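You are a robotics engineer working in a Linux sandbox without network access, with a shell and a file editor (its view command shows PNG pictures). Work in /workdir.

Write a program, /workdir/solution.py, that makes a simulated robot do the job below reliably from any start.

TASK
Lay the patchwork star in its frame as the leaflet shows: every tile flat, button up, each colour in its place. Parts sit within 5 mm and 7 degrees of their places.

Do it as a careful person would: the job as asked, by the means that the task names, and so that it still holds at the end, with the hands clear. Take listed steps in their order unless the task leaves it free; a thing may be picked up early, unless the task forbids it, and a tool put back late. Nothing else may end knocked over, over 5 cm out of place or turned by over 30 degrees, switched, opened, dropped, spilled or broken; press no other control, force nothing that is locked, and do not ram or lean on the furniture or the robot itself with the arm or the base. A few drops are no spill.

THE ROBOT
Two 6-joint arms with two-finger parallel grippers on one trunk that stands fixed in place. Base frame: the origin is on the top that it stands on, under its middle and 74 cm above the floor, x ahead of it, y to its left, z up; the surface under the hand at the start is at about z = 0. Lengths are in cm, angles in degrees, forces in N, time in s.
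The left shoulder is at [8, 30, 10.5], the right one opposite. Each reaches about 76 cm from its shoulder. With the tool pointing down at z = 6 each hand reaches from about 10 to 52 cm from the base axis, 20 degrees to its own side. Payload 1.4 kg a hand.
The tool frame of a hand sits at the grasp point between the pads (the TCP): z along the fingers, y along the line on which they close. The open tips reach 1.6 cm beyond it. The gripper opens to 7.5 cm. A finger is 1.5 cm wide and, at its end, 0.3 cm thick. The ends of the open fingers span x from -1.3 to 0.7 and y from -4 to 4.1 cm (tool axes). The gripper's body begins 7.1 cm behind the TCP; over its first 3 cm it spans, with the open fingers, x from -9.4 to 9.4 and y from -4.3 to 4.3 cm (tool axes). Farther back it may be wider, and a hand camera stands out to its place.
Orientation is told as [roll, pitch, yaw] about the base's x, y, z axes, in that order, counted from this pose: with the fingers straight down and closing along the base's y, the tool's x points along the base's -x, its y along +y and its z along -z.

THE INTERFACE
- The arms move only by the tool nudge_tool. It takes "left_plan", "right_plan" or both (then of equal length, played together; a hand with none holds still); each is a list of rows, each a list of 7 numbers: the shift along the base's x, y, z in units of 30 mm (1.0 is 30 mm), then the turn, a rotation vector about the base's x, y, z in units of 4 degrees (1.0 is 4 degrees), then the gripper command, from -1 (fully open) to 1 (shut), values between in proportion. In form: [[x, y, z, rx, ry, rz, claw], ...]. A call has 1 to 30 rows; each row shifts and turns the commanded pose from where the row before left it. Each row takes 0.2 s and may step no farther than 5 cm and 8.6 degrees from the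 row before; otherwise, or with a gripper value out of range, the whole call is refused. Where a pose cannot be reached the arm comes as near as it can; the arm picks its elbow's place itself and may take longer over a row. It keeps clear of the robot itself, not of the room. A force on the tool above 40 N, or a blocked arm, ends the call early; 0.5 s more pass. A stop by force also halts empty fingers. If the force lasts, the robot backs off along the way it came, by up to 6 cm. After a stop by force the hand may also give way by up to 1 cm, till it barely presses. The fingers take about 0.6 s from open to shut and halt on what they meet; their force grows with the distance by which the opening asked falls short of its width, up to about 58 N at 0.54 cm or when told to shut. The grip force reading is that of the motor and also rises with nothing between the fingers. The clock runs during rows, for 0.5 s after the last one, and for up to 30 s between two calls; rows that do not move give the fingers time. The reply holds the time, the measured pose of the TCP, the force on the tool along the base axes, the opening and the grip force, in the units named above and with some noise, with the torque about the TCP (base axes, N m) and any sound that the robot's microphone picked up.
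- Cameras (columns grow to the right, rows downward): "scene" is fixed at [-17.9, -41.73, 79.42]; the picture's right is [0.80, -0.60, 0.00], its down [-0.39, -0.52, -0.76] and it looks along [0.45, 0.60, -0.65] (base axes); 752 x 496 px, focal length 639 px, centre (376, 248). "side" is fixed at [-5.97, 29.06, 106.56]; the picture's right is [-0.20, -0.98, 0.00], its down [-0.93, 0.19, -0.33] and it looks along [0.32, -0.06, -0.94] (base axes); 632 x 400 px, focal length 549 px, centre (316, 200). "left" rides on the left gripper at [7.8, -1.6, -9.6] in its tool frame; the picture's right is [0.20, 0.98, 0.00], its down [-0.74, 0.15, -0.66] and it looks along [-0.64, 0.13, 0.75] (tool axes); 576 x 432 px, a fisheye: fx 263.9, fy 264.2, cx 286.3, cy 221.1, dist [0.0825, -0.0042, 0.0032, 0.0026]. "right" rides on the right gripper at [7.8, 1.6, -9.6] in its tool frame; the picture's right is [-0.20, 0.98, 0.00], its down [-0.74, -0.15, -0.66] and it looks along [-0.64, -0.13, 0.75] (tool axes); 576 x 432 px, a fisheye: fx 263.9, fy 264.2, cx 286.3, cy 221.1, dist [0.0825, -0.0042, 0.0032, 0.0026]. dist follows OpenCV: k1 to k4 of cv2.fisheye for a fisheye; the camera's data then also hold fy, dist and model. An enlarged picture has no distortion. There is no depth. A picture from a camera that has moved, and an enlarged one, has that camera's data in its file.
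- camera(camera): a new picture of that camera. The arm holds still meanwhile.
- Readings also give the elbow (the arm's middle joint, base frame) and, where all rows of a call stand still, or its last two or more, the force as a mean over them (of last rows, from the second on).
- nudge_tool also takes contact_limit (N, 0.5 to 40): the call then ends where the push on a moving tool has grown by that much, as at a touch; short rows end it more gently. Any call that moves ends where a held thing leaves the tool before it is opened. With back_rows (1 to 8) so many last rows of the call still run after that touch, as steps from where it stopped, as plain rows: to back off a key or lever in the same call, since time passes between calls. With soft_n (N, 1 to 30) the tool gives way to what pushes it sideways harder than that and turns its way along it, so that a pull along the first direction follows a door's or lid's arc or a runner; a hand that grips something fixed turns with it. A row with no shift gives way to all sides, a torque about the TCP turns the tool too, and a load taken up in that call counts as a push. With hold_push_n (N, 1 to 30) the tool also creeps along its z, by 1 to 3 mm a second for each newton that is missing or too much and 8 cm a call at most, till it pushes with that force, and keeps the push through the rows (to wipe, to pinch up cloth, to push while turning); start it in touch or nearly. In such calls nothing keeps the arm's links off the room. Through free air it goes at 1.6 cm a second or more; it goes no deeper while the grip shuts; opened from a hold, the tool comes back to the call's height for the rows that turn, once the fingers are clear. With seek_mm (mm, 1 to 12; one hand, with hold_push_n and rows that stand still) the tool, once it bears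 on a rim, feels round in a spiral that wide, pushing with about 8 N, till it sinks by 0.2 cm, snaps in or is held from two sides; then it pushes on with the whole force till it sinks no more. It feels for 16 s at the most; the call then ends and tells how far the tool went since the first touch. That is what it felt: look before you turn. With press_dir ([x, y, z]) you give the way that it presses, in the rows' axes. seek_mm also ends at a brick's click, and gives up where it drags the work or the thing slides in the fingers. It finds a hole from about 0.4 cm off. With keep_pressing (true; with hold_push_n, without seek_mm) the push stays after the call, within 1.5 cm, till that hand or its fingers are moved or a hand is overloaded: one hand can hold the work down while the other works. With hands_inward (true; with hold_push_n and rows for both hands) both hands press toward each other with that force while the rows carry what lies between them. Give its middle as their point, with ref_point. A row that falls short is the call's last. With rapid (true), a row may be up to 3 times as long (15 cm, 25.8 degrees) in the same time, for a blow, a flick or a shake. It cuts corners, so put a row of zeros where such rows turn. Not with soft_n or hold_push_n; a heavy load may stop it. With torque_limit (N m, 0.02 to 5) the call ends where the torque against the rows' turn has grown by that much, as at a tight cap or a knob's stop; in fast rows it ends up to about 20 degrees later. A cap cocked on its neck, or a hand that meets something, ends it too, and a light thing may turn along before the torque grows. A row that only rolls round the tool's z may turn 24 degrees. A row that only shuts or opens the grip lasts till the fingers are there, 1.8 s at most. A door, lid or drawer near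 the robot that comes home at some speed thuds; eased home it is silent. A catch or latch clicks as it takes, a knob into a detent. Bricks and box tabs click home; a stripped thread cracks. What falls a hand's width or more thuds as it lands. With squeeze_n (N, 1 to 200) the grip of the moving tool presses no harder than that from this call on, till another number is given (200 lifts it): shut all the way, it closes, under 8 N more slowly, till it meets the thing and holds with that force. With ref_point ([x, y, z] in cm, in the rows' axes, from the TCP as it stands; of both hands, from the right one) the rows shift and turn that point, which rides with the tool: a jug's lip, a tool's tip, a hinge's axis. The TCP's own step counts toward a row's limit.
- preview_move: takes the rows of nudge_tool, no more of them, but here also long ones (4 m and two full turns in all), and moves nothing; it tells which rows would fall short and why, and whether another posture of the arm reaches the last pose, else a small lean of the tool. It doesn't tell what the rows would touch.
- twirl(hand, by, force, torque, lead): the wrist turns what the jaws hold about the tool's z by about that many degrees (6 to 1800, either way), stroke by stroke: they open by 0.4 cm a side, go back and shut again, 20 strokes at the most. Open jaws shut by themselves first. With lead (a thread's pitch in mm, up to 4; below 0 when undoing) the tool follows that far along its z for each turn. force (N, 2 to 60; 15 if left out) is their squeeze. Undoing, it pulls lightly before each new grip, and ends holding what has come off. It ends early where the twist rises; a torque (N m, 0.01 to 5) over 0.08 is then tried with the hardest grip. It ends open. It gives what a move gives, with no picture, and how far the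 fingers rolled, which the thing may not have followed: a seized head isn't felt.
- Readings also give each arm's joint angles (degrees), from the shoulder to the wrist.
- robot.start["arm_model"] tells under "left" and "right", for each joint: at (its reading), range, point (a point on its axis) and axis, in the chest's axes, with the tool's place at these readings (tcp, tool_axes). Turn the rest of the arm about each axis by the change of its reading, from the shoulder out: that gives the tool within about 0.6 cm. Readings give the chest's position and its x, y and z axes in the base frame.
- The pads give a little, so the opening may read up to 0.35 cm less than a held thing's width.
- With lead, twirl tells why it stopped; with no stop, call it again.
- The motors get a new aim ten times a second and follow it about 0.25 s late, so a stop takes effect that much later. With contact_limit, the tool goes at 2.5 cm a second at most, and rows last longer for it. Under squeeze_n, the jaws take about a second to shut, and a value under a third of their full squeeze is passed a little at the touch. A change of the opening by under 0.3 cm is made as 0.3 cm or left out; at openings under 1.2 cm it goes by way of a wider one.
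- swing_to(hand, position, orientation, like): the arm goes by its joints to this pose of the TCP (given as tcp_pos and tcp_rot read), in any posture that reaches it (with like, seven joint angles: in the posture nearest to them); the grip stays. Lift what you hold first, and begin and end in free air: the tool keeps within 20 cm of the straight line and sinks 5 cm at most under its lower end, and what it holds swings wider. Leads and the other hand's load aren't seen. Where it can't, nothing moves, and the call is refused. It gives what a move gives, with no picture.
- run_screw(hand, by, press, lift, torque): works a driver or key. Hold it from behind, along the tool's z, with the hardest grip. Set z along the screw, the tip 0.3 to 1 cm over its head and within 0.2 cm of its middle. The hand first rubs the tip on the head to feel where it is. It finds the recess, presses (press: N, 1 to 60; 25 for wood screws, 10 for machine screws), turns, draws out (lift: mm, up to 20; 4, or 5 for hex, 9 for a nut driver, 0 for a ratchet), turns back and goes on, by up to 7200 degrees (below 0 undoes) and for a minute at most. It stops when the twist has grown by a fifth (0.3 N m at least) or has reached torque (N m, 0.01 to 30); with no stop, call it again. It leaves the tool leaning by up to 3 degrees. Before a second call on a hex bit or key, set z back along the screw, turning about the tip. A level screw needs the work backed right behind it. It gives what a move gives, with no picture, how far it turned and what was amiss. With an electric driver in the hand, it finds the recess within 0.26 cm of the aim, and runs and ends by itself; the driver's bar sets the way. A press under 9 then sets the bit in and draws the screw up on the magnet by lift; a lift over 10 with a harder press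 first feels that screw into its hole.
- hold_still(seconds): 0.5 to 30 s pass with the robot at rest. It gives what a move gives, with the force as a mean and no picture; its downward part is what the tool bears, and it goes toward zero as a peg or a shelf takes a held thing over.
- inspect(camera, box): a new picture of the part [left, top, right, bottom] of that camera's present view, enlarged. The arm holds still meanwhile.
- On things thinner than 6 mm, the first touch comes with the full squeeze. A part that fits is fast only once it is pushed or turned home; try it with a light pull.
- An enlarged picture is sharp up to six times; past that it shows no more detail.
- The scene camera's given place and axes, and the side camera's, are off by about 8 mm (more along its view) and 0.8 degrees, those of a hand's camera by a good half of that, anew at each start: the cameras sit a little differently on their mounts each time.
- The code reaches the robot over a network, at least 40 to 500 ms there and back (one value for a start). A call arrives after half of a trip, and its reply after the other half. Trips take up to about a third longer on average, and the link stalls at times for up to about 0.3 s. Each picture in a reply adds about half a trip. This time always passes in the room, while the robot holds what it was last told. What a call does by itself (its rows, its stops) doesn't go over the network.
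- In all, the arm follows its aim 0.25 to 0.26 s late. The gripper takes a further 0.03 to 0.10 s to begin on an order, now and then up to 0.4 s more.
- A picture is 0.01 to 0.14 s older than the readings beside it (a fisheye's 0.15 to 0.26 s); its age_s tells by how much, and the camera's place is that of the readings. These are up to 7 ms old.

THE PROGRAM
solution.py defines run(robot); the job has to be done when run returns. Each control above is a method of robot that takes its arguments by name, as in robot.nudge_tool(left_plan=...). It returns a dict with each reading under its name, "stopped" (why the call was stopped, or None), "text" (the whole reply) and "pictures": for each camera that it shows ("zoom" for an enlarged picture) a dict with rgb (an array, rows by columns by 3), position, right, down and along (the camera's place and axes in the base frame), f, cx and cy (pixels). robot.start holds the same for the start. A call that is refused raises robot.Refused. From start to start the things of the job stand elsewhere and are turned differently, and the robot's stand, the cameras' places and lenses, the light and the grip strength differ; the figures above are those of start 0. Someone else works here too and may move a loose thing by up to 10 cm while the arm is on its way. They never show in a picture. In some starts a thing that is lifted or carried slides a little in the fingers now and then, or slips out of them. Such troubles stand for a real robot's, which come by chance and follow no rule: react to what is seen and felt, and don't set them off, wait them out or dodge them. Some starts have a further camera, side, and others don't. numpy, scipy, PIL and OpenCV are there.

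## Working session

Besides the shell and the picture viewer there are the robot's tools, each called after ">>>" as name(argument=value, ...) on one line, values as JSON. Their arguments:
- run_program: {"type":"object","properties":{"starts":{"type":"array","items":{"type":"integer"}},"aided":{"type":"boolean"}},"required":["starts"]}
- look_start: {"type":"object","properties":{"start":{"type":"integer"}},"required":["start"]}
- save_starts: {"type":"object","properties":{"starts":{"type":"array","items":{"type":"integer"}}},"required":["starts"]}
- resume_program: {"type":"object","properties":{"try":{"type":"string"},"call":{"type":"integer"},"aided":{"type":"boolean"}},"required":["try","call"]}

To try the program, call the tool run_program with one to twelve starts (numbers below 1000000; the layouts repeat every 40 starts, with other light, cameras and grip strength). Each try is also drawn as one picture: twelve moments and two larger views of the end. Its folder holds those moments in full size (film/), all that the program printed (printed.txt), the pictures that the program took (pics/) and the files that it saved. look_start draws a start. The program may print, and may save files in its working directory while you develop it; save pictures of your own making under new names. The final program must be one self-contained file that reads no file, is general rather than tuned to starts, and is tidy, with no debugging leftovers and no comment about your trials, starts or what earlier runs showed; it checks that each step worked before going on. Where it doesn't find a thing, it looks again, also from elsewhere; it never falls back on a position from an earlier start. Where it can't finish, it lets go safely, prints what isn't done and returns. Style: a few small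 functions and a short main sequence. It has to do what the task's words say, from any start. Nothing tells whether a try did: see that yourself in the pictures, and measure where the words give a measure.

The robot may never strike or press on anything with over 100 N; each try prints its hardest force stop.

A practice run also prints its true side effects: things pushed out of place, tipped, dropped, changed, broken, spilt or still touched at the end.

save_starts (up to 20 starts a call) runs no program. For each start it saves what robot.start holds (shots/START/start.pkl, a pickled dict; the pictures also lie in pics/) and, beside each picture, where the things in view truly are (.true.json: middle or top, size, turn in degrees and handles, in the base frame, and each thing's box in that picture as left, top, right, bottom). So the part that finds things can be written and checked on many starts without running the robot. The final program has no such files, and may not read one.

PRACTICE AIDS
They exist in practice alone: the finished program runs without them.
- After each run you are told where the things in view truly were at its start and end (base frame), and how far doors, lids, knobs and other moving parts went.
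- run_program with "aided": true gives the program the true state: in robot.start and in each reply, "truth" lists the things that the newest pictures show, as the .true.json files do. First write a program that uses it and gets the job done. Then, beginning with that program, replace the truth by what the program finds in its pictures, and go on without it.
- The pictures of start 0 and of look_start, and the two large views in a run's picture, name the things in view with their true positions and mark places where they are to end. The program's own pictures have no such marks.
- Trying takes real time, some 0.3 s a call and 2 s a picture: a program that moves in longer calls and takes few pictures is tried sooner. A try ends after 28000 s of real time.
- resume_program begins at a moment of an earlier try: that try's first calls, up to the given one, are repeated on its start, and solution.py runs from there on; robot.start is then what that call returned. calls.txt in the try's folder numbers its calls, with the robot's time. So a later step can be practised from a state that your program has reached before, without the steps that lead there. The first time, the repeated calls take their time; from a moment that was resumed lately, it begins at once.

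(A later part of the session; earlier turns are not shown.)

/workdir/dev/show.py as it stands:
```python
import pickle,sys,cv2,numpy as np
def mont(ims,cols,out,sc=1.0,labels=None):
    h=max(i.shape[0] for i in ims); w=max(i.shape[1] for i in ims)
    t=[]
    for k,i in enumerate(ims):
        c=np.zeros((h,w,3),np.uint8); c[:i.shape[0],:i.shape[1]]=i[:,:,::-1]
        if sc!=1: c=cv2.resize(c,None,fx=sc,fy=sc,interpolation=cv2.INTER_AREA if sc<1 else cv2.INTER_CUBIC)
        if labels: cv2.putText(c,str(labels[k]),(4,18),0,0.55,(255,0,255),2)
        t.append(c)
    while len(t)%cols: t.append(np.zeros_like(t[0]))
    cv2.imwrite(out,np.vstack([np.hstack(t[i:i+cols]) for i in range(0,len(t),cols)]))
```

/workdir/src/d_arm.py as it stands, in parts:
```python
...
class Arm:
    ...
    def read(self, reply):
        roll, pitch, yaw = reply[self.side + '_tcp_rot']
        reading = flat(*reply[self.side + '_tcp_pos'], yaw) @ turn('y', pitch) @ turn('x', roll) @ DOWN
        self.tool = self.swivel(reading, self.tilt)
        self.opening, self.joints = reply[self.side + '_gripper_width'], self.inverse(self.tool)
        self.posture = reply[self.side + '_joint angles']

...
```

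>>> run_program(starts=[36,37,38,113,131,142,120,121,122,123,124,126])

```text
start 36: the program ran to its end; ended at 1362 s after 744 calls; force stops 0; side effects: none; picture: runs/021_start36/film.png
truly, at the start (base frame, cm): patchwork frame middle [32.8, 24.1, 1.0], turned -89.0 degrees; pink centre tile middle [43.0, 50.0, 1.7], turned -87.0 degrees; red point tile middle [24.7, 3.6, 1.7], turned -177.0 degrees; red point tile middle [31.9, -11.6, 1.7], turned -94.0 degrees; red point tile middle [39.1, -4.0, 1.7], turned 2.0 degrees; red point tile middle [46.3, 3.6, 1.7], turned 88.0 degrees; blue point tile middle [24.7, -4.0, 1.7], turned -87.0 degrees; blue point tile middle [31.9, 3.6, 1.7], turned -4.0 degrees; blue point tile middle [39.1, -11.6, 1.7], turned 92.0 degrees; blue point tile middle [46.3, -4.0, 1.7], turned 178.0 degrees; white triangle tile middle [25.5, 54.3, 1.7], turned 157.0 degrees; white triangle tile middle [25.0, 44.0, 1.7], turned -94.0 degrees; white triangle tile middle [12.5, 44.8, 1.2], turned -152.0 degrees; white triangle tile middle [32.5, 44.0, 1.7], turned -92.0 degrees; yellow corner tile middle [14.0, 3.6, 1.2], turned -141.0 degrees; yellow corner tile middle [31.9, -4.0, 1.7], turned -94.0 degrees
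truly, at the end (base frame, cm): patchwork frame middle [32.7, 24.0, 1.0], turned -89.0 degrees; pink centre tile middle [32.6, 23.9, 2.4], turned -90.0 degrees; red point tile middle [35.1, 17.3, 2.4], turned -179.0 degrees; red point tile middle [30.2, 30.7, 2.4], turned 1.0 degrees; red point tile middle [39.5, 26.2, 2.4], turned -89.0 degrees; red point tile middle [25.9, 21.6, 2.4], turned 91.0 degrees; blue point tile middle [30.5, 17.2, 2.4], turned -89.0 degrees; blue point tile middle [39.5, 21.7, 2.4], turned 1.0 degrees; blue point tile middle [34.8, 30.8, 2.4], turned 90.0 degrees; blue point tile middle [25.8, 26.2, 2.4], turned -180.0 degrees; white triangle tile middle [32.9, 17.2, 2.4], turned 1.0 degrees; white triangle tile middle [32.5, 30.8, 2.4], turned -179.0 degrees; white triangle tile middle [39.5, 24.0, 2.4], turned 91.0 degrees; white triangle tile middle [25.9, 23.9, 2.4], turned -89.0 degrees; yellow corner tile middle [26.0, 17.1, 2.4], turned -89.0 degrees; yellow corner tile middle [25.8, 30.7, 2.4], turned 1.0 degrees
The star is laid.
real 2288 cpu 103 sim 1362.1 {'preview_move': (119, 112), 'nudge_tool': (420, 1623), 'camera': (97, 217), 'inspect': (108, 215)} from 09:23:21

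start 37: the program ran to its end; ended at 1334 s after 729 calls; force stops 0; side effects: none; picture: runs/021_start37/film.png
truly, at the start (base frame, cm): patchwork frame middle [32.2, 24.3, 1.0], turned 178.0 degrees; pink centre tile middle [43.0, 50.0, 1.7], turned -87.0 degrees; red point tile middle [24.7, 3.6, 1.7], turned -177.0 degrees; red point tile middle [31.9, -11.6, 1.7], turned -94.0 degrees; red point tile middle [38.8, -3.1, 1.7], turned -51.0 degrees; red point tile middle [46.3, 3.6, 1.7], turned 88.0 degrees; blue point tile middle [24.7, -4.0, 1.7], turned -87.0 degrees; blue point tile middle [31.9, 3.6, 1.7], turned -4.0 degrees; blue point tile middle [39.1, -11.6, 1.7], turned 92.0 degrees; blue point tile middle [46.3, -4.0, 1.7], turned 178.0 degrees; white triangle tile middle [8.2, 63.9, 1.2], turned 8.0 degrees; white triangle tile middle [13.5, 46.3, 1.2], turned -2.0 degrees; white triangle tile middle [32.5, 48.7, 1.7], turned -91.0 degrees; white triangle tile middle [24.7, 45.3, 1.7], turned 72.0 degrees; yellow corner tile middle [14.3, -1.5, 1.2], turned 118.0 degrees; yellow corner tile middle [31.9, -4.0, 1.7], turned -94.0 degrees
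truly, at the end (base frame, cm): patchwork frame middle [32.2, 24.3, 1.0], turned 178.0 degrees; pink centre tile middle [32.3, 24.5, 2.4], turned -93.0 degrees; red point tile middle [34.1, 17.4, 2.4], turned 178.0 degrees; red point tile middle [30.2, 31.2, 2.4], turned -2.0 degrees; red point tile middle [39.1, 26.3, 2.4], turned -93.0 degrees; red point tile middle [25.2, 22.2, 2.4], turned 88.0 degrees; blue point tile middle [29.5, 17.6, 2.4], turned -92.0 degrees; blue point tile middle [38.9, 21.7, 2.4], turned -3.0 degrees; blue point tile middle [34.7, 31.1, 2.4], turned 88.0 degrees; blue point tile middle [25.4, 27.0, 2.4], turned 178.0 degrees; white triangle tile middle [25.3, 24.6, 2.4], turned -92.0 degrees; white triangle tile middle [31.8, 17.5, 2.4], turned -2.0 degrees; white triangle tile middle [32.4, 31.1, 2.4], turned 178.0 degrees; white triangle tile middle [39.0, 24.0, 2.4], turned 88.0 degrees; yellow corner tile middle [25.1, 17.8, 2.4], turned 178.0 degrees; yellow corner tile middle [39.2, 30.9, 2.4], turned -2.0 degrees
[647 p156 t1226] TROUBLE the left arm was held up (stopped in row 8 (left hand): the held thing left the tool;
The star is laid.
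real 2236 cpu 74 sim 1333.9 {'preview_move': (111, 100), 'nudge_tool': (416, 1587), 'camera': (87, 212), 'inspect': (114, 241), 'swing_to': (1, 0)} from 09:22:26

start 38: the program ran to its end; ended at 1284 s after 643 calls; force stops 0; side effects: none; picture: runs/021_start38/film.png
truly, at the start (base frame, cm): patchwork frame middle [29.6, 7.6, 1.0], turned -95.0 degrees; pink centre tile middle [43.0, 35.0, 1.7], turned -87.0 degrees; red point tile middle [24.7, -11.4, 1.7], turned -177.0 degrees; red point tile middle [31.9, -26.6, 1.7], turned -94.0 degrees; red point tile middle [39.1, -19.0, 1.7], turned 2.0 degrees; red point tile middle [46.3, -11.4, 1.7], turned 88.0 degrees; blue point tile middle [24.7, -19.0, 1.7], turned -87.0 degrees; blue point tile middle [31.9, -11.4, 1.7], turned -4.0 degrees; blue point tile middle [39.1, -26.6, 1.7], turned 92.0 degrees; blue point tile middle [46.3, -19.0, 1.7], turned 178.0 degrees; white triangle tile middle [25.0, 41.0, 1.7], turned -87.0 degrees; white triangle tile middle [25.0, 29.0, 1.7], turned -94.0 degrees; white triangle tile middle [36.2, 44.9, 1.7], turned -4.0 degrees; white triangle tile middle [32.5, 29.0, 1.7], turned -92.0 degrees; yellow corner tile middle [24.7, -26.6, 1.7], turned -87.0 degrees; yellow corner tile middle [31.9, -19.0, 1.7], turned -94.0 degrees
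truly, at the end (base frame, cm): patchwork frame middle [29.4, 7.3, 1.0], turned -94.0 degrees; pink centre tile middle [29.5, 7.4, 2.4], turned 176.0 degrees; red point tile middle [36.4, 9.2, 2.4], turned -95.0 degrees; red point tile middle [27.7, 14.3, 2.4], turned -4.0 degrees; red point tile middle [22.4, 5.5, 2.4], turned 85.0 degrees; red point tile middle [31.2, 0.4, 2.4], turned 175.0 degrees; blue point tile middle [36.0, 4.4, 2.4], turned -4.0 degrees; blue point tile middle [32.2, 14.0, 2.4], turned 85.0 degrees; blue point tile middle [22.7, 10.0, 2.4], turned 175.0 degrees; blue point tile middle [26.5, 0.8, 2.4], turned -94.0 degrees; white triangle tile middle [36.2, 6.7, 2.4], turned 86.0 degrees; white triangle tile middle [29.9, 14.1, 2.4], turned 176.0 degrees; white triangle tile middle [29.0, 0.5, 2.4], turned -4.0 degrees; white triangle tile middle [22.6, 7.7, 2.4], turned -95.0 degrees; yellow corner tile middle [22.1, 1.1, 2.4], turned -4.0 degrees; yellow corner tile middle [35.6, 0.0, 2.4], turned -95.0 degrees
The star is laid.
real 2199 cpu 67 sim 1284.0 {'preview_move': (90, 88), 'nudge_tool': (361, 1531), 'camera': (82, 225), 'inspect': (110, 265)} from 09:22:26

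start 113: the program ran to its end; ended at 1071 s after 680 calls; force stops 0; side effects: none; picture: runs/021_start113/film.png
truly, at the start (base frame, cm): patchwork frame middle [31.9, 21.2, 1.0], turned -89.0 degrees; pink centre tile middle [43.0, 50.0, 1.7], turned -87.0 degrees; red point tile middle [24.7, 3.6, 1.7], turned -177.0 degrees; red point tile middle [31.9, -11.6, 1.7], turned -94.0 degrees; red point tile middle [39.1, -4.0, 1.7], turned 2.0 degrees; red point tile middle [46.3, 3.6, 1.7], turned 88.0 degrees; blue point tile middle [24.7, -4.0, 1.7], turned -87.0 degrees; blue point tile middle [31.9, 3.6, 1.7], turned -4.0 degrees; blue point tile middle [39.1, -11.6, 1.7], turned 92.0 degrees; blue point tile middle [46.3, -4.0, 1.7], turned 178.0 degrees; white triangle tile middle [12.2, 54.8, 1.2], turned 90.0 degrees; white triangle tile middle [33.4, 42.6, 1.7], turned 107.0 degrees; white triangle tile middle [29.5, 58.1, 1.7], turned -28.0 degrees; white triangle tile middle [12.3, 45.1, 1.2], turned -13.0 degrees; yellow corner tile middle [24.7, -11.6, 1.7], turned -87.0 degrees; yellow corner tile middle [31.9, -4.0, 1.7], turned -94.0 degrees
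truly, at the end (base frame, cm): patchwork frame middle [31.7, 21.1, 1.0], turned -89.0 degrees; pink centre tile middle [31.7, 21.3, 2.4], turned -88.0 degrees; red point tile middle [34.1, 14.3, 2.4], turned -179.0 degrees; red point tile middle [29.2, 27.9, 2.4], turned 1.0 degrees; red point tile middle [38.5, 23.6, 2.4], turned -89.0 degrees; red point tile middle [25.0, 18.7, 2.4], turned 92.0 degrees; blue point tile middle [29.5, 14.3, 2.4], turned -89.0 degrees; blue point tile middle [38.5, 18.9, 2.4], turned 1.0 degrees; blue point tile middle [33.8, 28.0, 2.4], turned 91.0 degrees; blue point tile middle [24.8, 23.4, 2.4], turned -179.0 degrees; white triangle tile middle [31.8, 14.3, 2.4], turned 1.0 degrees; white triangle tile middle [38.5, 21.3, 2.4], turned 91.0 degrees; white triangle tile middle [24.9, 21.0, 2.4], turned -89.0 degrees; white triangle tile middle [31.5, 28.0, 2.4], turned -179.0 degrees; yellow corner tile middle [38.4, 28.1, 2.4], turned 1.0 degrees; yellow corner tile middle [24.8, 27.8, 2.4], turned 1.0 degrees
[582 p154 t965] STRUCK ('blue', 3) 0.84 0.83 [-0.19  0.18  0.    0.    0.   -0.16]
The star is laid.
real 1952 cpu 69 sim 1070.8 {'preview_move': (95, 62), 'nudge_tool': (381, 1390), 'camera': (87, 184), 'inspect': (117, 228)} from 09:22:27

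start 131: the program ran to its end; ended at 1128 s after 717 calls; force stops 0; side effects: none; picture: runs/021_start131/film.png
truly, at the start (base frame, cm): patchwork frame middle [33.5, -2.2, 1.0], turned -96.0 degrees; pink centre tile middle [43.0, 25.0, 1.7], turned -87.0 degrees; red point tile middle [24.7, -21.4, 1.7], turned -177.0 degrees; red point tile middle [31.9, -36.6, 1.7], turned -94.0 degrees; red point tile middle [39.1, -29.0, 1.7], turned 2.0 degrees; red point tile middle [46.3, -21.4, 1.7], turned 88.0 degrees; blue point tile middle [24.7, -29.0, 1.7], turned -87.0 degrees; blue point tile middle [31.9, -21.4, 1.7], turned -4.0 degrees; blue point tile middle [39.1, -36.6, 1.7], turned 92.0 degrees; blue point tile middle [46.3, -29.0, 1.7], turned 178.0 degrees; white triangle tile middle [17.1, 29.6, 1.2], turned -78.0 degrees; white triangle tile middle [13.7, 15.6, 1.2], turned -80.0 degrees; white triangle tile middle [32.4, 34.0, 1.7], turned -71.0 degrees; white triangle tile middle [32.5, 19.0, 1.7], turned -92.0 degrees; yellow corner tile middle [11.7, -18.3, 1.2], turned 140.0 degrees; yellow corner tile middle [31.9, -29.0, 1.7], turned -94.0 degrees
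truly, at the end (base frame, cm): patchwork frame middle [33.6, -2.1, 1.0], turned -96.0 degrees; pink centre tile middle [33.5, -2.2, 2.4], turned -96.0 degrees; red point tile middle [40.6, -0.5, 2.4], turned -95.0 degrees; red point tile middle [32.1, 4.9, 2.4], turned -5.0 degrees; red point tile middle [26.5, -3.8, 2.4], turned 84.0 degrees; red point tile middle [35.2, -9.2, 2.4], turned 175.0 degrees; blue point tile middle [40.1, -5.2, 2.4], turned -6.0 degrees; blue point tile middle [36.6, 4.4, 2.4], turned 84.0 degrees; blue point tile middle [27.0, 0.9, 2.4], turned 174.0 degrees; blue point tile middle [30.6, -8.7, 2.4], turned -96.0 degrees; white triangle tile middle [40.4, -2.8, 2.4], turned 84.0 degrees; white triangle tile middle [32.9, -8.9, 2.4], turned -6.0 degrees; white triangle tile middle [34.4, 4.6, 2.4], turned 174.0 degrees; white triangle tile middle [26.8, -1.5, 2.4], turned -96.0 degrees; yellow corner tile middle [26.1, -8.2, 2.4], turned 174.0 degrees; yellow corner tile middle [27.5, 5.4, 2.4], turned -6.0 degrees
[60 p19 t104] REGRIP 4.41 True
[236 p68 t367] TROUBLE the left arm was held up (stopped in row 29 (left hand): the arm was blocked (arm near 
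The star is laid.
real 2199 cpu 76 sim 1128.0 {'preview_move': (113, 63), 'nudge_tool': (397, 1650), 'camera': (90, 181), 'inspect': (116, 213), 'swing_to': (1, 0)} from 09:22:52

start 142: the program ran to its end; ended at 1095 s after 701 calls; force stops 0; side effects: none; picture: runs/021_start142/film.png
truly, at the start (base frame, cm): patchwork frame middle [29.6, -6.2, 1.0], turned -96.0 degrees; pink centre tile middle [43.0, 20.0, 1.7], turned -87.0 degrees; red point tile middle [24.7, -26.4, 1.7], turned -177.0 degrees; red point tile middle [31.9, -41.6, 1.7], turned -94.0 degrees; red point tile middle [39.1, -34.0, 1.7], turned 2.0 degrees; red point tile middle [46.3, -26.4, 1.7], turned 88.0 degrees; blue point tile middle [24.7, -34.0, 1.7], turned -87.0 degrees; blue point tile middle [31.9, -26.4, 1.7], turned -4.0 degrees; blue point tile middle [39.1, -41.6, 1.7], turned 92.0 degrees; blue point tile middle [46.3, -34.0, 1.7], turned 178.0 degrees; white triangle tile middle [23.1, 35.3, 1.2], turned 169.0 degrees; white triangle tile middle [28.7, 12.7, 1.7], turned 2.0 degrees; white triangle tile middle [32.5, 26.0, 1.7], turned -88.0 degrees; white triangle tile middle [11.3, 14.3, 1.2], turned 155.0 degrees; yellow corner tile middle [14.9, -30.2, 1.2], turned 67.0 degrees; yellow corner tile middle [31.9, -34.0, 1.7], turned -94.0 degrees
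truly, at the end (base frame, cm): patchwork frame middle [29.6, -6.3, 1.0], turned -96.0 degrees; pink centre tile middle [29.7, -6.2, 2.4], turned -96.0 degrees; red point tile middle [36.6, -4.6, 2.4], turned -96.0 degrees; red point tile middle [28.0, 0.7, 2.4], turned -6.0 degrees; red point tile middle [22.6, -7.9, 2.4], turned 84.0 degrees; red point tile middle [31.1, -13.3, 2.4], turned 175.0 degrees; blue point tile middle [36.1, -9.3, 2.4], turned -6.0 degrees; blue point tile middle [32.6, 0.3, 2.4], turned 84.0 degrees; blue point tile middle [23.0, -3.2, 2.4], turned 174.0 degrees; blue point tile middle [26.6, -12.8, 2.4], turned -96.0 degrees; white triangle tile middle [30.2, 0.5, 2.4], turned 174.0 degrees; white triangle tile middle [28.8, -13.1, 2.4], turned -6.0 degrees; white triangle tile middle [22.8, -5.7, 2.4], turned -96.0 degrees; white triangle tile middle [36.4, -7.0, 2.4], turned 84.0 degrees; yellow corner tile middle [22.1, -12.4, 2.4], turned -96.0 degrees; yellow corner tile middle [23.5, 1.2, 2.4], turned -6.0 degrees
The star is laid.
real 2034 cpu 87 sim 1094.8 {'preview_move': (131, 96), 'nudge_tool': (376, 1441), 'camera': (87, 190), 'inspect': (107, 197)} from 09:23:37

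start 120: the program ran to its end; ended at 1520 s after 835 calls; force stops 0; side effects: none; picture: runs/021_start120/film.png
truly, at the start (base frame, cm): patchwork frame middle [28.8, 23.3, 1.0], turned -177.0 degrees; pink centre tile middle [43.0, 50.0, 1.7], turned -87.0 degrees; red point tile middle [24.7, 3.6, 1.7], turned -177.0 degrees; red point tile middle [31.9, -11.6, 1.7], turned -94.0 degrees; red point tile middle [39.1, -4.0, 1.7], turned 2.0 degrees; red point tile middle [46.3, 3.6, 1.7], turned 88.0 degrees; blue point tile middle [24.7, -4.0, 1.7], turned -87.0 degrees; blue point tile middle [31.9, 3.6, 1.7], turned -4.0 degrees; blue point tile middle [39.1, -11.6, 1.7], turned 92.0 degrees; blue point tile middle [46.3, -4.0, 1.7], turned 178.0 degrees; white triangle tile middle [12.0, 56.2, 1.2], turned -19.0 degrees; white triangle tile middle [11.9, 41.4, 1.2], turned 179.0 degrees; white triangle tile middle [32.5, 56.0, 1.7], turned -88.0 degrees; white triangle tile middle [32.5, 44.0, 1.7], turned -92.0 degrees; yellow corner tile middle [24.7, -11.6, 1.7], turned -87.0 degrees; yellow corner tile middle [31.9, -4.0, 1.7], turned -94.0 degrees
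truly, at the end (base frame, cm): patchwork frame middle [28.8, 23.3, 1.0], turned -177.0 degrees; pink centre tile middle [28.7, 23.3, 2.4], turned -87.0 degrees; red point tile middle [31.4, 16.6, 2.4], turned -176.0 degrees; red point tile middle [26.0, 29.9, 2.4], turned 3.0 degrees; red point tile middle [35.5, 25.9, 2.4], turned -87.0 degrees; red point tile middle [22.1, 20.5, 2.4], turned 94.0 degrees; blue point tile middle [35.6, 21.3, 2.4], turned 3.0 degrees; blue point tile middle [30.7, 30.3, 2.4], turned 93.0 degrees; blue point tile middle [21.8, 25.1, 2.4], turned -177.0 degrees; blue point tile middle [26.8, 16.3, 2.4], turned -87.0 degrees; white triangle tile middle [22.0, 22.8, 2.4], turned -87.0 degrees; white triangle tile middle [29.1, 16.5, 2.4], turned 3.0 degrees; white triangle tile middle [35.6, 23.6, 2.4], turned 93.0 degrees; white triangle tile middle [28.4, 30.1, 2.4], turned -177.0 degrees; yellow corner tile middle [35.2, 30.5, 2.4], turned 3.0 degrees; yellow corner tile middle [21.6, 29.7, 2.4], turned 93.0 degrees
The star is laid.
real 2550 cpu 92 sim 1519.5 {'preview_move': (177, 154), 'nudge_tool': (450, 1802), 'camera': (95, 233), 'inspect': (113, 246)} from 09:22:27

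start 121: the program ran to its end; ended at 1137 s after 687 calls; force stops 0; side effects: none; picture: runs/021_start121/film.png
truly, at the start (base frame, cm): patchwork frame middle [30.4, 3.5, 1.0], turned -91.0 degrees; pink centre tile middle [43.0, 30.0, 1.7], turned -87.0 degrees; red point tile middle [24.7, -16.4, 1.7], turned -177.0 degrees; red point tile middle [31.9, -31.6, 1.7], turned -94.0 degrees; red point tile middle [39.1, -24.0, 1.7], turned 2.0 degrees; red point tile middle [46.3, -16.4, 1.7], turned 88.0 degrees; blue point tile middle [24.7, -24.0, 1.7], turned -87.0 degrees; blue point tile middle [31.4, -15.8, 1.7], turned 114.0 degrees; blue point tile middle [39.1, -31.6, 1.7], turned 92.0 degrees; blue point tile middle [46.3, -24.0, 1.7], turned 178.0 degrees; white triangle tile middle [25.0, 36.0, 1.7], turned -87.0 degrees; white triangle tile middle [11.6, 16.7, 1.2], turned -165.0 degrees; white triangle tile middle [32.5, 36.0, 1.7], turned -88.0 degrees; white triangle tile middle [32.5, 24.0, 1.7], turned -92.0 degrees; yellow corner tile middle [24.7, -31.6, 1.7], turned -87.0 degrees; yellow corner tile middle [31.9, -24.0, 1.7], turned -94.0 degrees
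truly, at the end (base frame, cm): patchwork frame middle [30.2, 3.2, 1.0], turned -92.0 degrees; pink centre tile middle [30.3, 3.3, 2.4], turned -92.0 degrees; red point tile middle [37.1, 5.4, 2.4], turned -92.0 degrees; red point tile middle [28.2, 10.1, 2.4], turned -2.0 degrees; red point tile middle [23.3, 1.0, 2.4], turned 89.0 degrees; red point tile middle [32.4, -3.7, 2.4], turned 179.0 degrees; blue point tile middle [36.9, 0.7, 2.4], turned -2.0 degrees; blue point tile middle [32.8, 9.9, 2.4], turned 88.0 degrees; blue point tile middle [23.5, 5.7, 2.4], turned 179.0 degrees; blue point tile middle [27.7, -3.5, 2.4], turned -91.0 degrees; white triangle tile middle [30.6, 10.0, 2.4], turned 178.0 degrees; white triangle tile middle [37.0, 2.9, 2.4], turned 88.0 degrees; white triangle tile middle [23.4, 3.4, 2.4], turned -92.0 degrees; white triangle tile middle [29.9, -3.6, 2.4], turned -1.0 degrees; yellow corner tile middle [23.2, -3.4, 2.4], turned -2.0 degrees; yellow corner tile middle [36.8, -3.8, 2.4], turned -92.0 degrees
[318 p87 t556] STRUCK ('white', 2) 1.00 1.00 [-0.03 -0.34  0.    0.    0.    0.46]
[332 p89 t584] TROUBLE the white tile is not held by its button
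[513 p138 t881] TROUBLE the blue tile is no longer where it lay
The star is laid.
real 2088 cpu 77 sim 1136.6 {'preview_move': (99, 66), 'nudge_tool': (381, 1494), 'camera': (89, 197), 'inspect': (118, 231)} from 09:22:53

start 122: the program ran to its end; ended at 1060 s after 670 calls; force stops 0; side effects: none; picture: runs/021_start122/film.png
truly, at the start (base frame, cm): patchwork frame middle [31.0, 2.9, 1.0], turned -92.0 degrees; pink centre tile middle [43.0, 30.0, 1.7], turned -87.0 degrees; red point tile middle [24.7, -16.4, 1.7], turned -177.0 degrees; red point tile middle [31.9, -31.6, 1.7], turned -94.0 degrees; red point tile middle [39.1, -24.0, 1.7], turned 2.0 degrees; red point tile middle [46.3, -16.4, 1.7], turned 88.0 degrees; blue point tile middle [24.7, -24.0, 1.7], turned -87.0 degrees; blue point tile middle [31.9, -16.4, 1.7], turned -4.0 degrees; blue point tile middle [39.1, -31.6, 1.7], turned 92.0 degrees; blue point tile middle [46.3, -24.0, 1.7], turned 178.0 degrees; white triangle tile middle [25.0, 36.0, 1.7], turned -87.0 degrees; white triangle tile middle [25.0, 24.0, 1.7], turned -94.0 degrees; white triangle tile middle [32.5, 36.0, 1.7], turned -88.0 degrees; white triangle tile middle [32.5, 24.0, 1.7], turned -92.0 degrees; yellow corner tile middle [24.7, -31.6, 1.7], turned -87.0 degrees; yellow corner tile middle [31.9, -24.0, 1.7], turned -94.0 degrees
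truly, at the end (base frame, cm): patchwork frame middle [30.8, 2.5, 1.0], turned -93.0 degrees; pink centre tile middle [30.9, 2.6, 2.4], turned -92.0 degrees; red point tile middle [32.9, -4.4, 2.4], turned 178.0 degrees; red point tile middle [37.7, 4.6, 2.4], turned -92.0 degrees; red point tile middle [28.9, 9.4, 2.4], turned -3.0 degrees; red point tile middle [23.9, 0.4, 2.4], turned 88.0 degrees; blue point tile middle [28.1, -4.2, 2.4], turned -93.0 degrees; blue point tile middle [37.5, -0.2, 2.4], turned -3.0 degrees; blue point tile middle [33.5, 9.2, 2.4], turned 87.0 degrees; blue point tile middle [24.1, 5.0, 2.4], turned 178.0 degrees; white triangle tile middle [37.6, 2.0, 2.4], turned 87.0 degrees; white triangle tile middle [30.6, -4.3, 2.4], turned -3.0 degrees; white triangle tile middle [31.1, 9.3, 2.4], turned 177.0 degrees; white triangle tile middle [24.0, 2.7, 2.4], turned -93.0 degrees; yellow corner tile middle [23.7, -4.0, 2.4], turned -3.0 degrees; yellow corner tile middle [37.3, -4.6, 2.4], turned -93.0 degrees
The star is laid.
real 1890 cpu 80 sim 1060.2 {'preview_move': (94, 64), 'nudge_tool': (372, 1351), 'camera': (90, 186), 'inspect': (114, 198)} from 09:23:50

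start 123: the program ran to its end; ended at 1129 s after 701 calls; force stops 0; side effects: none; picture: runs/021_start123/film.png
truly, at the start (base frame, cm): patchwork frame middle [32.7, 22.9, 1.0], turned -98.0 degrees; pink centre tile middle [43.0, 50.0, 1.7], turned -87.0 degrees; red point tile middle [24.7, 3.6, 1.7], turned -177.0 degrees; red point tile middle [31.9, -11.6, 1.7], turned -94.0 degrees; red point tile middle [39.1, -4.0, 1.7], turned 2.0 degrees; red point tile middle [46.3, 3.6, 1.7], turned 88.0 degrees; blue point tile middle [24.7, -4.0, 1.7], turned -87.0 degrees; blue point tile middle [31.9, 3.6, 1.7], turned -4.0 degrees; blue point tile middle [39.1, -11.6, 1.7], turned 92.0 degrees; blue point tile middle [46.3, -4.0, 1.7], turned 178.0 degrees; white triangle tile middle [23.5, 59.6, 1.7], turned 40.0 degrees; white triangle tile middle [15.4, 44.6, 1.2], turned 65.0 degrees; white triangle tile middle [32.5, 56.0, 1.7], turned -88.0 degrees; white triangle tile middle [30.5, 42.2, 1.7], turned -125.0 degrees; yellow corner tile middle [13.8, -1.3, 1.2], turned 135.0 degrees; yellow corner tile middle [31.9, -4.0, 1.7], turned -94.0 degrees
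truly, at the end (base frame, cm): patchwork frame middle [32.5, 22.9, 1.0], turned -98.0 degrees; pink centre tile middle [32.5, 23.0, 2.4], turned -98.0 degrees; red point tile middle [33.8, 15.8, 2.4], turned 172.0 degrees; red point tile middle [31.3, 30.0, 2.4], turned -9.0 degrees; red point tile middle [39.6, 24.2, 2.4], turned -99.0 degrees; red point tile middle [25.4, 21.6, 2.4], turned 82.0 degrees; blue point tile middle [38.9, 19.6, 2.4], turned -9.0 degrees; blue point tile middle [35.8, 29.3, 2.4], turned 82.0 degrees; blue point tile middle [26.1, 26.1, 2.4], turned 171.0 degrees; blue point tile middle [29.2, 16.6, 2.4], turned -98.0 degrees; white triangle tile middle [31.4, 16.2, 2.4], turned -8.0 degrees; white triangle tile middle [39.3, 21.9, 2.4], turned 82.0 degrees; white triangle tile middle [25.8, 23.9, 2.4], turned -98.0 degrees; white triangle tile middle [33.5, 29.6, 2.4], turned 172.0 degrees; yellow corner tile middle [24.8, 17.2, 2.4], turned 171.0 degrees; yellow corner tile middle [40.2, 28.6, 2.4], turned -9.0 degrees
The star is laid.
real 2039 cpu 83 sim 1129.3 {'preview_move': (113, 79), 'nudge_tool': (389, 1480), 'camera': (89, 177), 'inspect': (110, 203)} from 09:23:49

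start 124: the program ran to its end; ended at 999 s after 603 calls; force stops 0; side effects: none; picture: runs/021_start124/film.png
truly, at the start (base frame, cm): patchwork frame middle [25.5, 28.0, 1.0], turned -90.0 degrees; pink centre tile middle [38.0, 55.0, 1.7], turned -87.0 degrees; red point tile middle [19.7, 8.6, 1.7], turned -177.0 degrees; red point tile middle [26.9, -6.6, 1.7], turned -94.0 degrees; red point tile middle [34.6, 0.5, 1.7], turned 50.0 degrees; red point tile middle [41.3, 8.6, 1.7], turned 88.0 degrees; blue point tile middle [19.7, 1.0, 1.7], turned -87.0 degrees; blue point tile middle [26.9, 8.6, 1.7], turned -4.0 degrees; blue point tile middle [34.1, -6.6, 1.7], turned 92.0 degrees; blue point tile middle [41.3, 1.0, 1.7], turned 178.0 degrees; white triangle tile middle [7.3, 63.6, 1.2], turned -120.0 degrees; white triangle tile middle [20.0, 49.0, 1.7], turned -94.0 degrees; white triangle tile middle [27.5, 61.0, 1.7], turned -88.0 degrees; white triangle tile middle [6.1, 47.5, 1.2], turned -109.0 degrees; yellow corner tile middle [3.1, 11.4, 1.2], turned -12.0 degrees; yellow corner tile middle [26.9, 1.0, 1.7], turned -94.0 degrees
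truly, at the end (base frame, cm): patchwork frame middle [25.4, 27.8, 1.0], turned -90.0 degrees; pink centre tile middle [25.4, 28.0, 2.4], turned -90.0 degrees; red point tile middle [32.2, 30.1, 2.4], turned -90.0 degrees; red point tile middle [23.0, 34.7, 2.4], turned 0.0 degrees; red point tile middle [18.6, 25.6, 2.4], turned 91.0 degrees; red point tile middle [27.6, 21.1, 2.4], turned -180.0 degrees; blue point tile middle [32.2, 25.6, 2.4], turned 0.0 degrees; blue point tile middle [27.8, 34.7, 2.4], turned 90.0 degrees; blue point tile middle [23.0, 21.1, 2.4], turned -90.0 degrees; blue point tile middle [18.6, 30.2, 2.4], turned -180.0 degrees; white triangle tile middle [32.2, 27.8, 2.4], turned 90.0 degrees; white triangle tile middle [25.4, 34.7, 2.4], turned 180.0 degrees; white triangle tile middle [18.6, 27.9, 2.4], turned -90.0 degrees; white triangle tile middle [25.3, 21.0, 2.4], turned 0.0 degrees; yellow corner tile middle [32.2, 21.1, 2.4], turned 0.0 degrees; yellow corner tile middle [18.6, 21.0, 2.4], turned 0.0 degrees
The star is laid.
real 1817 cpu 70 sim 999.0 {'preview_move': (85, 64), 'nudge_tool': (329, 1278), 'camera': (83, 179), 'inspect': (106, 208)} from 09:23:10

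start 126: the program ran to its end; ended at 1452 s after 972 calls; force stops 0; side effects: none; picture: runs/021_start126/film.png
truly, at the start (base frame, cm): patchwork frame middle [24.9, -1.3, 1.0], turned -89.0 degrees; pink centre tile middle [38.0, 25.0, 1.7], turned -87.0 degrees; red point tile middle [19.7, -21.4, 1.7], turned -177.0 degrees; red point tile middle [26.9, -36.6, 1.7], turned -94.0 degrees; red point tile middle [34.1, -29.0, 1.7], turned 2.0 degrees; red point tile middle [41.3, -21.4, 1.7], turned 88.0 degrees; blue point tile middle [19.7, -29.0, 1.7], turned -87.0 degrees; blue point tile middle [26.9, -21.4, 1.7], turned -4.0 degrees; blue point tile middle [34.1, -36.6, 1.7], turned 92.0 degrees; blue point tile middle [41.3, -29.0, 1.7], turned 178.0 degrees; white triangle tile middle [20.0, 31.0, 1.7], turned -87.0 degrees; white triangle tile middle [4.3, 16.1, 1.2], turned 80.0 degrees; white triangle tile middle [27.5, 31.0, 1.7], turned -88.0 degrees; white triangle tile middle [24.0, 20.4, 1.7], turned -1.0 degrees; yellow corner tile middle [19.7, -36.6, 1.7], turned -87.0 degrees; yellow corner tile middle [26.9, -29.0, 1.7], turned -94.0 degrees
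truly, at the end (base frame, cm): patchwork frame middle [24.8, -1.4, 1.0], turned -89.0 degrees; pink centre tile middle [24.9, -1.2, 2.4], turned -89.0 degrees; red point tile middle [31.6, 1.0, 2.4], turned -90.0 degrees; red point tile middle [22.3, 5.4, 2.4], turned 1.0 degrees; red point tile middle [18.0, -3.9, 2.4], turned 91.0 degrees; red point tile middle [27.3, -8.2, 2.4], turned -178.0 degrees; blue point tile middle [31.7, -3.7, 2.4], turned 1.0 degrees; blue point tile middle [27.1, 5.5, 2.4], turned 91.0 degrees; blue point tile middle [18.0, 0.8, 2.4], turned -179.0 degrees; blue point tile middle [22.6, -8.2, 2.4], turned -89.0 degrees; white triangle tile middle [24.7, 5.4, 2.4], turned -179.0 degrees; white triangle tile middle [24.9, -8.2, 2.4], turned 1.0 degrees; white triangle tile middle [31.6, -1.4, 2.4], turned 91.0 degrees; white triangle tile middle [18.0, -1.6, 2.4], turned -89.0 degrees; yellow corner tile middle [31.7, -8.1, 2.4], turned 1.0 degrees; yellow corner tile middle [18.1, -8.3, 2.4], turned 1.0 degrees
[320 p52 t455] TROUBLE the left arm was held up (stopped in row 19 (left hand): the arm was blocked (arm near 
[725 p105 t995] TROUBLE the red tile is not held by its button
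The star is laid.
real 2614 cpu 84 sim 1451.4 {'preview_move': (394, 327), 'nudge_tool': (383, 1732), 'camera': (84, 213), 'inspect': (110, 241), 'swing_to': (1, 1)} from 09:23:22
```

```bash
cd /workdir/runs; ls 021_start36 021_start36/film; ls 021_start36/pics | head -5; ls 021_start36/pics | tail -5; cat 021_start36/printed.txt; tail -3 021_start36/calls.txt | cut -c1-200; python -c "
from PIL import Image; print(Image.open('021_start36/film.png').size)"
```

```text
021_start36:
calls.txt
film
film.png
log.pkl
log.txt
pics
printed.txt
solution.py

021_start36/film:
00_0s.png
01_49s.png
02_103s.png
03_154s.png
04_217s.png
05_312s.png
06_497s.png
07_689s.png
08_848s.png
09_992s.png
10_1227s.png
11_1362s.png
000_left.json
000_left.png
000_right.json
000_right.png
000_scene.json
798_zoom.png
799_zoom.json
799_zoom.png
800_zoom.json
800_zoom.png
The star is laid.
real 2288 cpu 103 sim 1362.1 {'preview_move': (119, 112), 'nudge_tool': (420, 1623), 'camera': (97, 217), 'inspect': (108, 215)} from 09:23:21
742 1358.2 s inspect
743 1358.7 s preview_move
744 1362.1 s nudge_tool
(1280, 1000)
```

View /workdir/runs/021_start37/film.png

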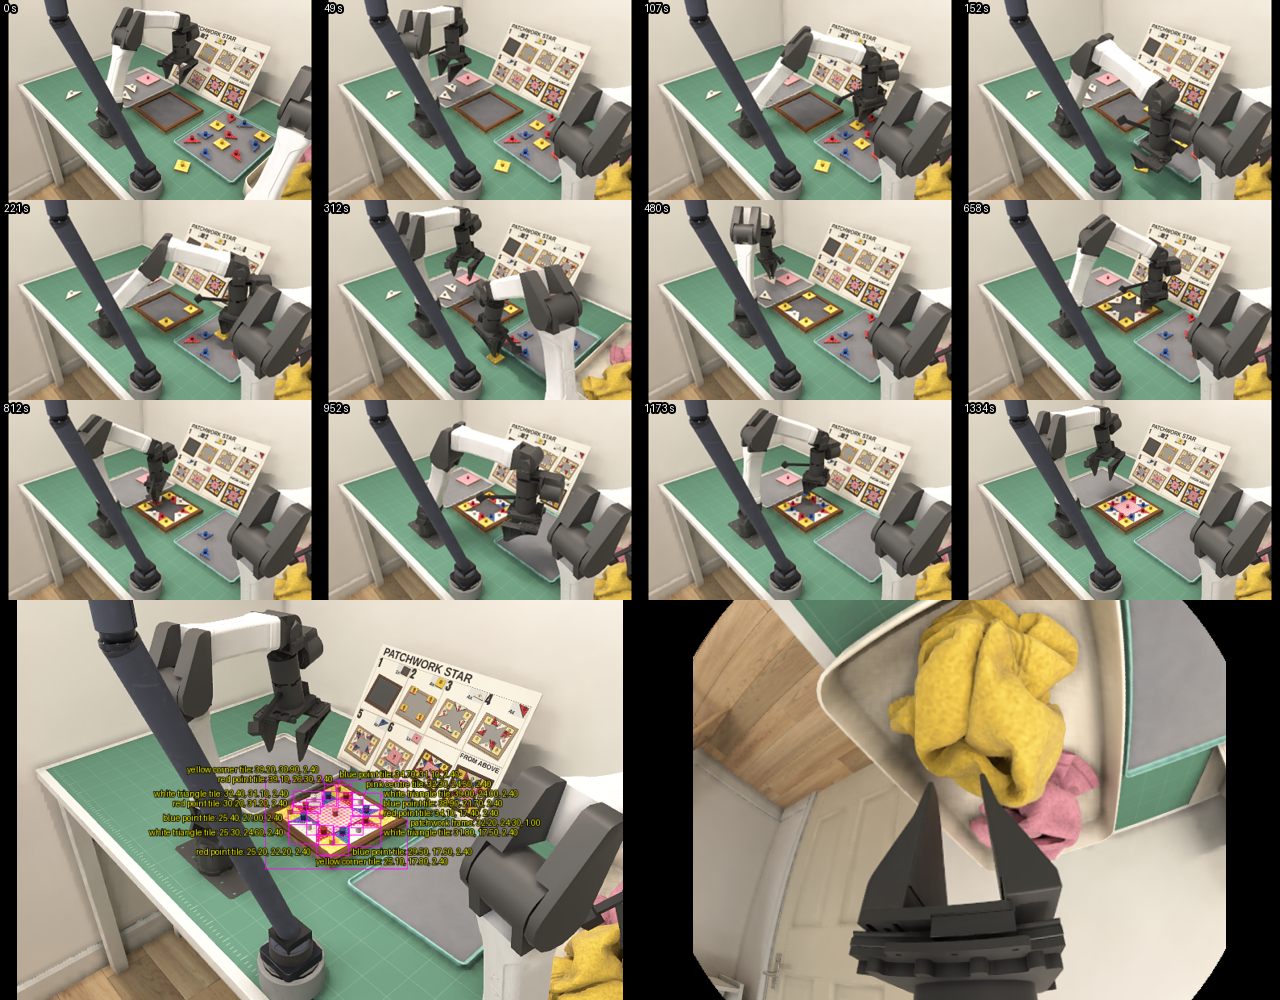

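```bash
cd /workdir/dev; cat > ends.py <<'E'
import sys,glob,cv2
from show import mont
R=[];lab=[]
for d in sorted(glob.glob(f'/workdir/runs/{sys.argv[1]}_start*')):
    f=sorted(glob.glob(d+'/pics/*_zoom.png')); n=int(f[-1].split('/')[-1].split('_')[0])
    calls=open(d+'/calls.txt').read().split('\n')
    c=[x for x in sorted(glob.glob(d+'/pics/*_left.png')+glob.glob(d+'/pics/*_right.png'),key=lambda x:int(x.split('/')[-1].split('_')[0])) if int(x.split('/')[-1].split('_')[0])<n][-1]
    R.append(cv2.imread(c)[0:270,130:450]); lab.append(d.split('start')[-1])
mont(R,4,'/workdir/out/a.png',1.15,lab)
E
python ends.py 021; cd ../runs; for s in 37 121 126 131; do echo == $s; grep -B3 -A5 "TROUBLE\|STRUCK" 021_start$s/log.txt | cut -c1-190; done
```

```text
== 37
[634 p155 t1205] hover [43.28 49.67  0.37  0.64 -0.08  0.39] 0.97 off 0.24 False
[639 p156 t1213] pregrasp [43.25 49.68  0.39  0.51 -0.04  0.31] 0.81 bias -0.00
[645 p156 t1226] EXTRA stopped in row 8 (left hand): the held thing left the tool; the commanded pose is now the measured one ['stopped in row 8 (left hand):the held thing left the tool; the
[647 p156 t1226] TROUBLE the left arm was held up (stopped in row 8 (left hand): the held thing left the tool; the commanded pose is now the measured one)
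[653 p157 t1238] frame left [32.42 24.61 -0.14 -0.    0.   -5.25] 0.98 tilt [-0.98 -3.32]
[653 p157 t1238] laid y3:-0.10 y2:-0.10 y0:-0.09 y1:-0.08 w1:-0.07 w0:-0.07 w3:-0.09 w2:-0.08 r2:-0.05 r1:-0.13 r3:-0.01 r0:-0.06 b3:-0.02 b2:-0.13 b1:-0.14 b0:-0.12
[656 p158 t1244] lookout left [38.84 38.8 ] [18.8  36.23] True
[658 p158 t1248] plan left 0.13 tried 1 lean 0 [42.01 41.    0.72 -2.74] [ -4.16  -4.07 -19.78]
[661 p159 t1253] hover [42.17 41.09  0.86 -4.94 -0.3  -3.18] 0.96 off 0.19 False
== 121
[314 p86 t550] frame left [30.6   3.68  0.18 -0.    0.   -2.66] 0.95 tilt [ 1.02 -1.63]
[314 p86 t550] seat ('white', 2) [ 0.03  0.06  0.28 -0.62  0.52 -0.29] -0.06 True
[318 p87 t556] frame left [30.7   3.79  0.16 -0.   -0.   -2.67] 0.97 tilt [ 1.34 -1.3 ]
[318 p87 t556] STRUCK ('white', 2) 1.00 1.00 [-0.03 -0.34  0.    0.    0.    0.46]
[318 p87 t556] laid y2:-0.12 y3:-0.15 y1:-0.10 y0:0.11 w0:-0.03 w1:-0.10 w3:-0.02
[321 p87 t564] plan right 0.09 tried 1 lean 0 [ 30.42  -3.01   1.36 177.79] [-9.39  2.95 -3.32]
[324 p88 t570] hover [ 30.27  -4.05   1.29   0.32   1.01 178.86] 1.00 off 1.05 False
[329 p89 t577] pregrasp [ 29.7   -4.61   2.12  -2.53  -0.88 177.75] 0.61 bias 0.19
[332 p89 t584] TROUBLE the white tile is not held by its button
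[338 p90 t592] frame right [30.36  2.76 -0.12 -0.    0.   -1.12] 0.99 tilt [-3.09 -1.72]
[338 p90 t592] laid y2:-0.09 y3:-0.13 y1:-0.09 y0:-0.02 w0:-0.09 w1:-0.09 w3:-0.07
[341 p91 t598] lookout right [ 24.38 -11.62] [43.35  1.7 ] True
[343 p91 t605] plan right 0.06 tried 1 lean 0 [ 30.67  -3.64   0.98 172.41] [-11.59   2.57 -20.99]
[346 p92 t609] hover [ 30.52  -3.54   1.28  -0.62   0.19 172.27] 1.00 off 0.18 False
--
[509 p137 t875] frame right [30.33  2.66  0.26 -0.   -0.   -1.51] 0.99 tilt [-3.3  -1.81]
[509 p137 t875] laid y2:-0.15 y3:-0.05 y1:-0.07 y0:0.01 w0:-0.00 w1:-0.11 w3:0.00 w2:-0.10 r2:0.01 r1:-0.19 r0:-0.08 r3:-0.09 b2:-0.11
[510 p137 t875] plan right 0.69 tried 1 lean 8 [ 23.63 -23.48   0.43 -86.92] [-24.28  -2.33 -41.28]
[513 p138 t881] TROUBLE the blue tile is no longer where it lay
[516 p139 t888] lookout right [ 19.44 -16.56] [49.04 37.42] True
[518 p139 t894] plan right 0.68 tried 1 lean 8 [ 30.1  -22.4    0.43 -91.98] [-26.51  -1.02 -30.62]
[521 p140 t900] hover [ 30.53 -22.05   0.27  -0.46  -1.4  -92.45] 0.92 off 0.56 False
[526 p141 t907] pregrasp [ 30.46 -22.03   0.25  -0.32  -1.38 -92.19] 0.70 bias 0.00
[532 p142 t919] held [  0.06   0.02  -2.77  -5.3    7.03 -75.25] 0.78
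== 126
[195 p52 t402] laid y2:-0.10 y3:0.01 y1:-0.14 y0:0.13 w0:-0.08
[316 p52 t402] plan left 3.22 tried 40 lean -30 [  4.95  16.12   0.25 -97.53] [ -8.56 -13.61  28.31]
[318 p52 t455] EXTRA stopped in row 19 (left hand): the arm was blocked (arm near the robot's body); the commanded pose is now the measured one ["stopped in row 19 (left hand):the arm was bl
[320 p52 t455] TROUBLE the left arm was held up (stopped in row 19 (left hand): the arm was blocked (arm near the robot's body); the commanded pose is now the measured one)
[323 p53 t464] lookout left [19.44 16.56] [-45.37   0.62] True
[499 p53 t472] plan left 2.86 tried 27 lean 0 [  4.95  16.12   0.25 -97.53] [-19.18   0.99  21.77]
[502 p54 t548] hover [  5.36  16.3   -0.07  -0.28  -0.42 -97.14] 1.00 off 0.45 False
[507 p55 t557] pregrasp [  5.21  16.33  -0.04  -0.4   -0.49 -97.45] 0.83 bias 0.01
[520 p55 t589] plan right 0.27 tried 1 lean 0 [ 25.23  -1.06   2.84 -86.26] [-12.55  -0.63  47.07]
--
[715 p103 t974] plan right 0.51 tried 1 lean 0 [  20.59  -20.45    0.5  -177.68] [-21.7   -0.04 -37.67]
[718 p104 t981] hover [  20.67  -20.3     0.52    0.12   -0.77 -177.98] 0.88 off 0.17 False
[722 p105 t988] pregrasp [  20.71  -20.32    0.28   -0.73   -0.78 -177.49] 0.71 bias -0.11
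[725 p105 t995] TROUBLE the red tile is not held by its button
[731 p106 t1008] frame right [24.73 -0.85 -0.2  -0.    0.    0.37] 0.99 tilt [0.09 0.52]
[731 p106 t1008] laid y2:-0.21 y3:-0.15 y1:-0.10 y0:-0.10 w0:-0.10 w2:-0.12 w1:-0.08 w3:-0.10 r1:-0.16 r0:-0.12 r2:-0.18
[734 p107 t1014] lookout right [ 19.44 -16.56] [50.87 34.43] True
[736 p107 t1020] plan right 0.47 tried 1 lean 0 [  23.25  -21.02    0.63 -174.66] [-23.32   0.99 -30.12]
[739 p108 t1028] hover [  23.51  -20.94    0.49    0.92   -0.53 -174.75] 0.88 off 0.27 False
== 131
[227 p68 t360] laid y2:-0.08 y3:0.08 y1:-0.12 y0:-0.08 w0:-0.07 w1:-0.05
[232 p68 t360] plan left 3.78 tried 2 lean -15 [ 16.29  29.66   0.38 103.66] [-12.04  -9.35  30.9 ]
[234 p68 t367] EXTRA stopped in row 29 (left hand): the arm was blocked (arm near the robot's body); the commanded pose is now the measured one ["stopped in row 29 (left hand):the arm was bl
[236 p68 t367] TROUBLE the left arm was held up (stopped in row 29 (left hand): the arm was blocked (arm near the robot's body); the commanded pose is now the measured one)
[239 p69 t375] lookout left [25. 30.] [ -4.53 -36.6 ] True
[253 p69 t382] plan left 4.54 tried 6 lean -15 [ 16.29  29.66   0.38 103.66] [-11.9   -7.59  22.5 ]
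[257 p70 t392] hover [ 16.73  29.51   0.15   0.75   0.29 103.82] 1.00 off 0.46 False
[262 p71 t399] pregrasp [ 16.8   29.41   0.09   0.63   0.36 103.92] 0.71 bias -0.01
[283 p71 t442] plan right 0.75 tried 1 lean 8 [ 33.37  -1.85   0.9  -94.79] [-20.86   2.57  -4.49]
```

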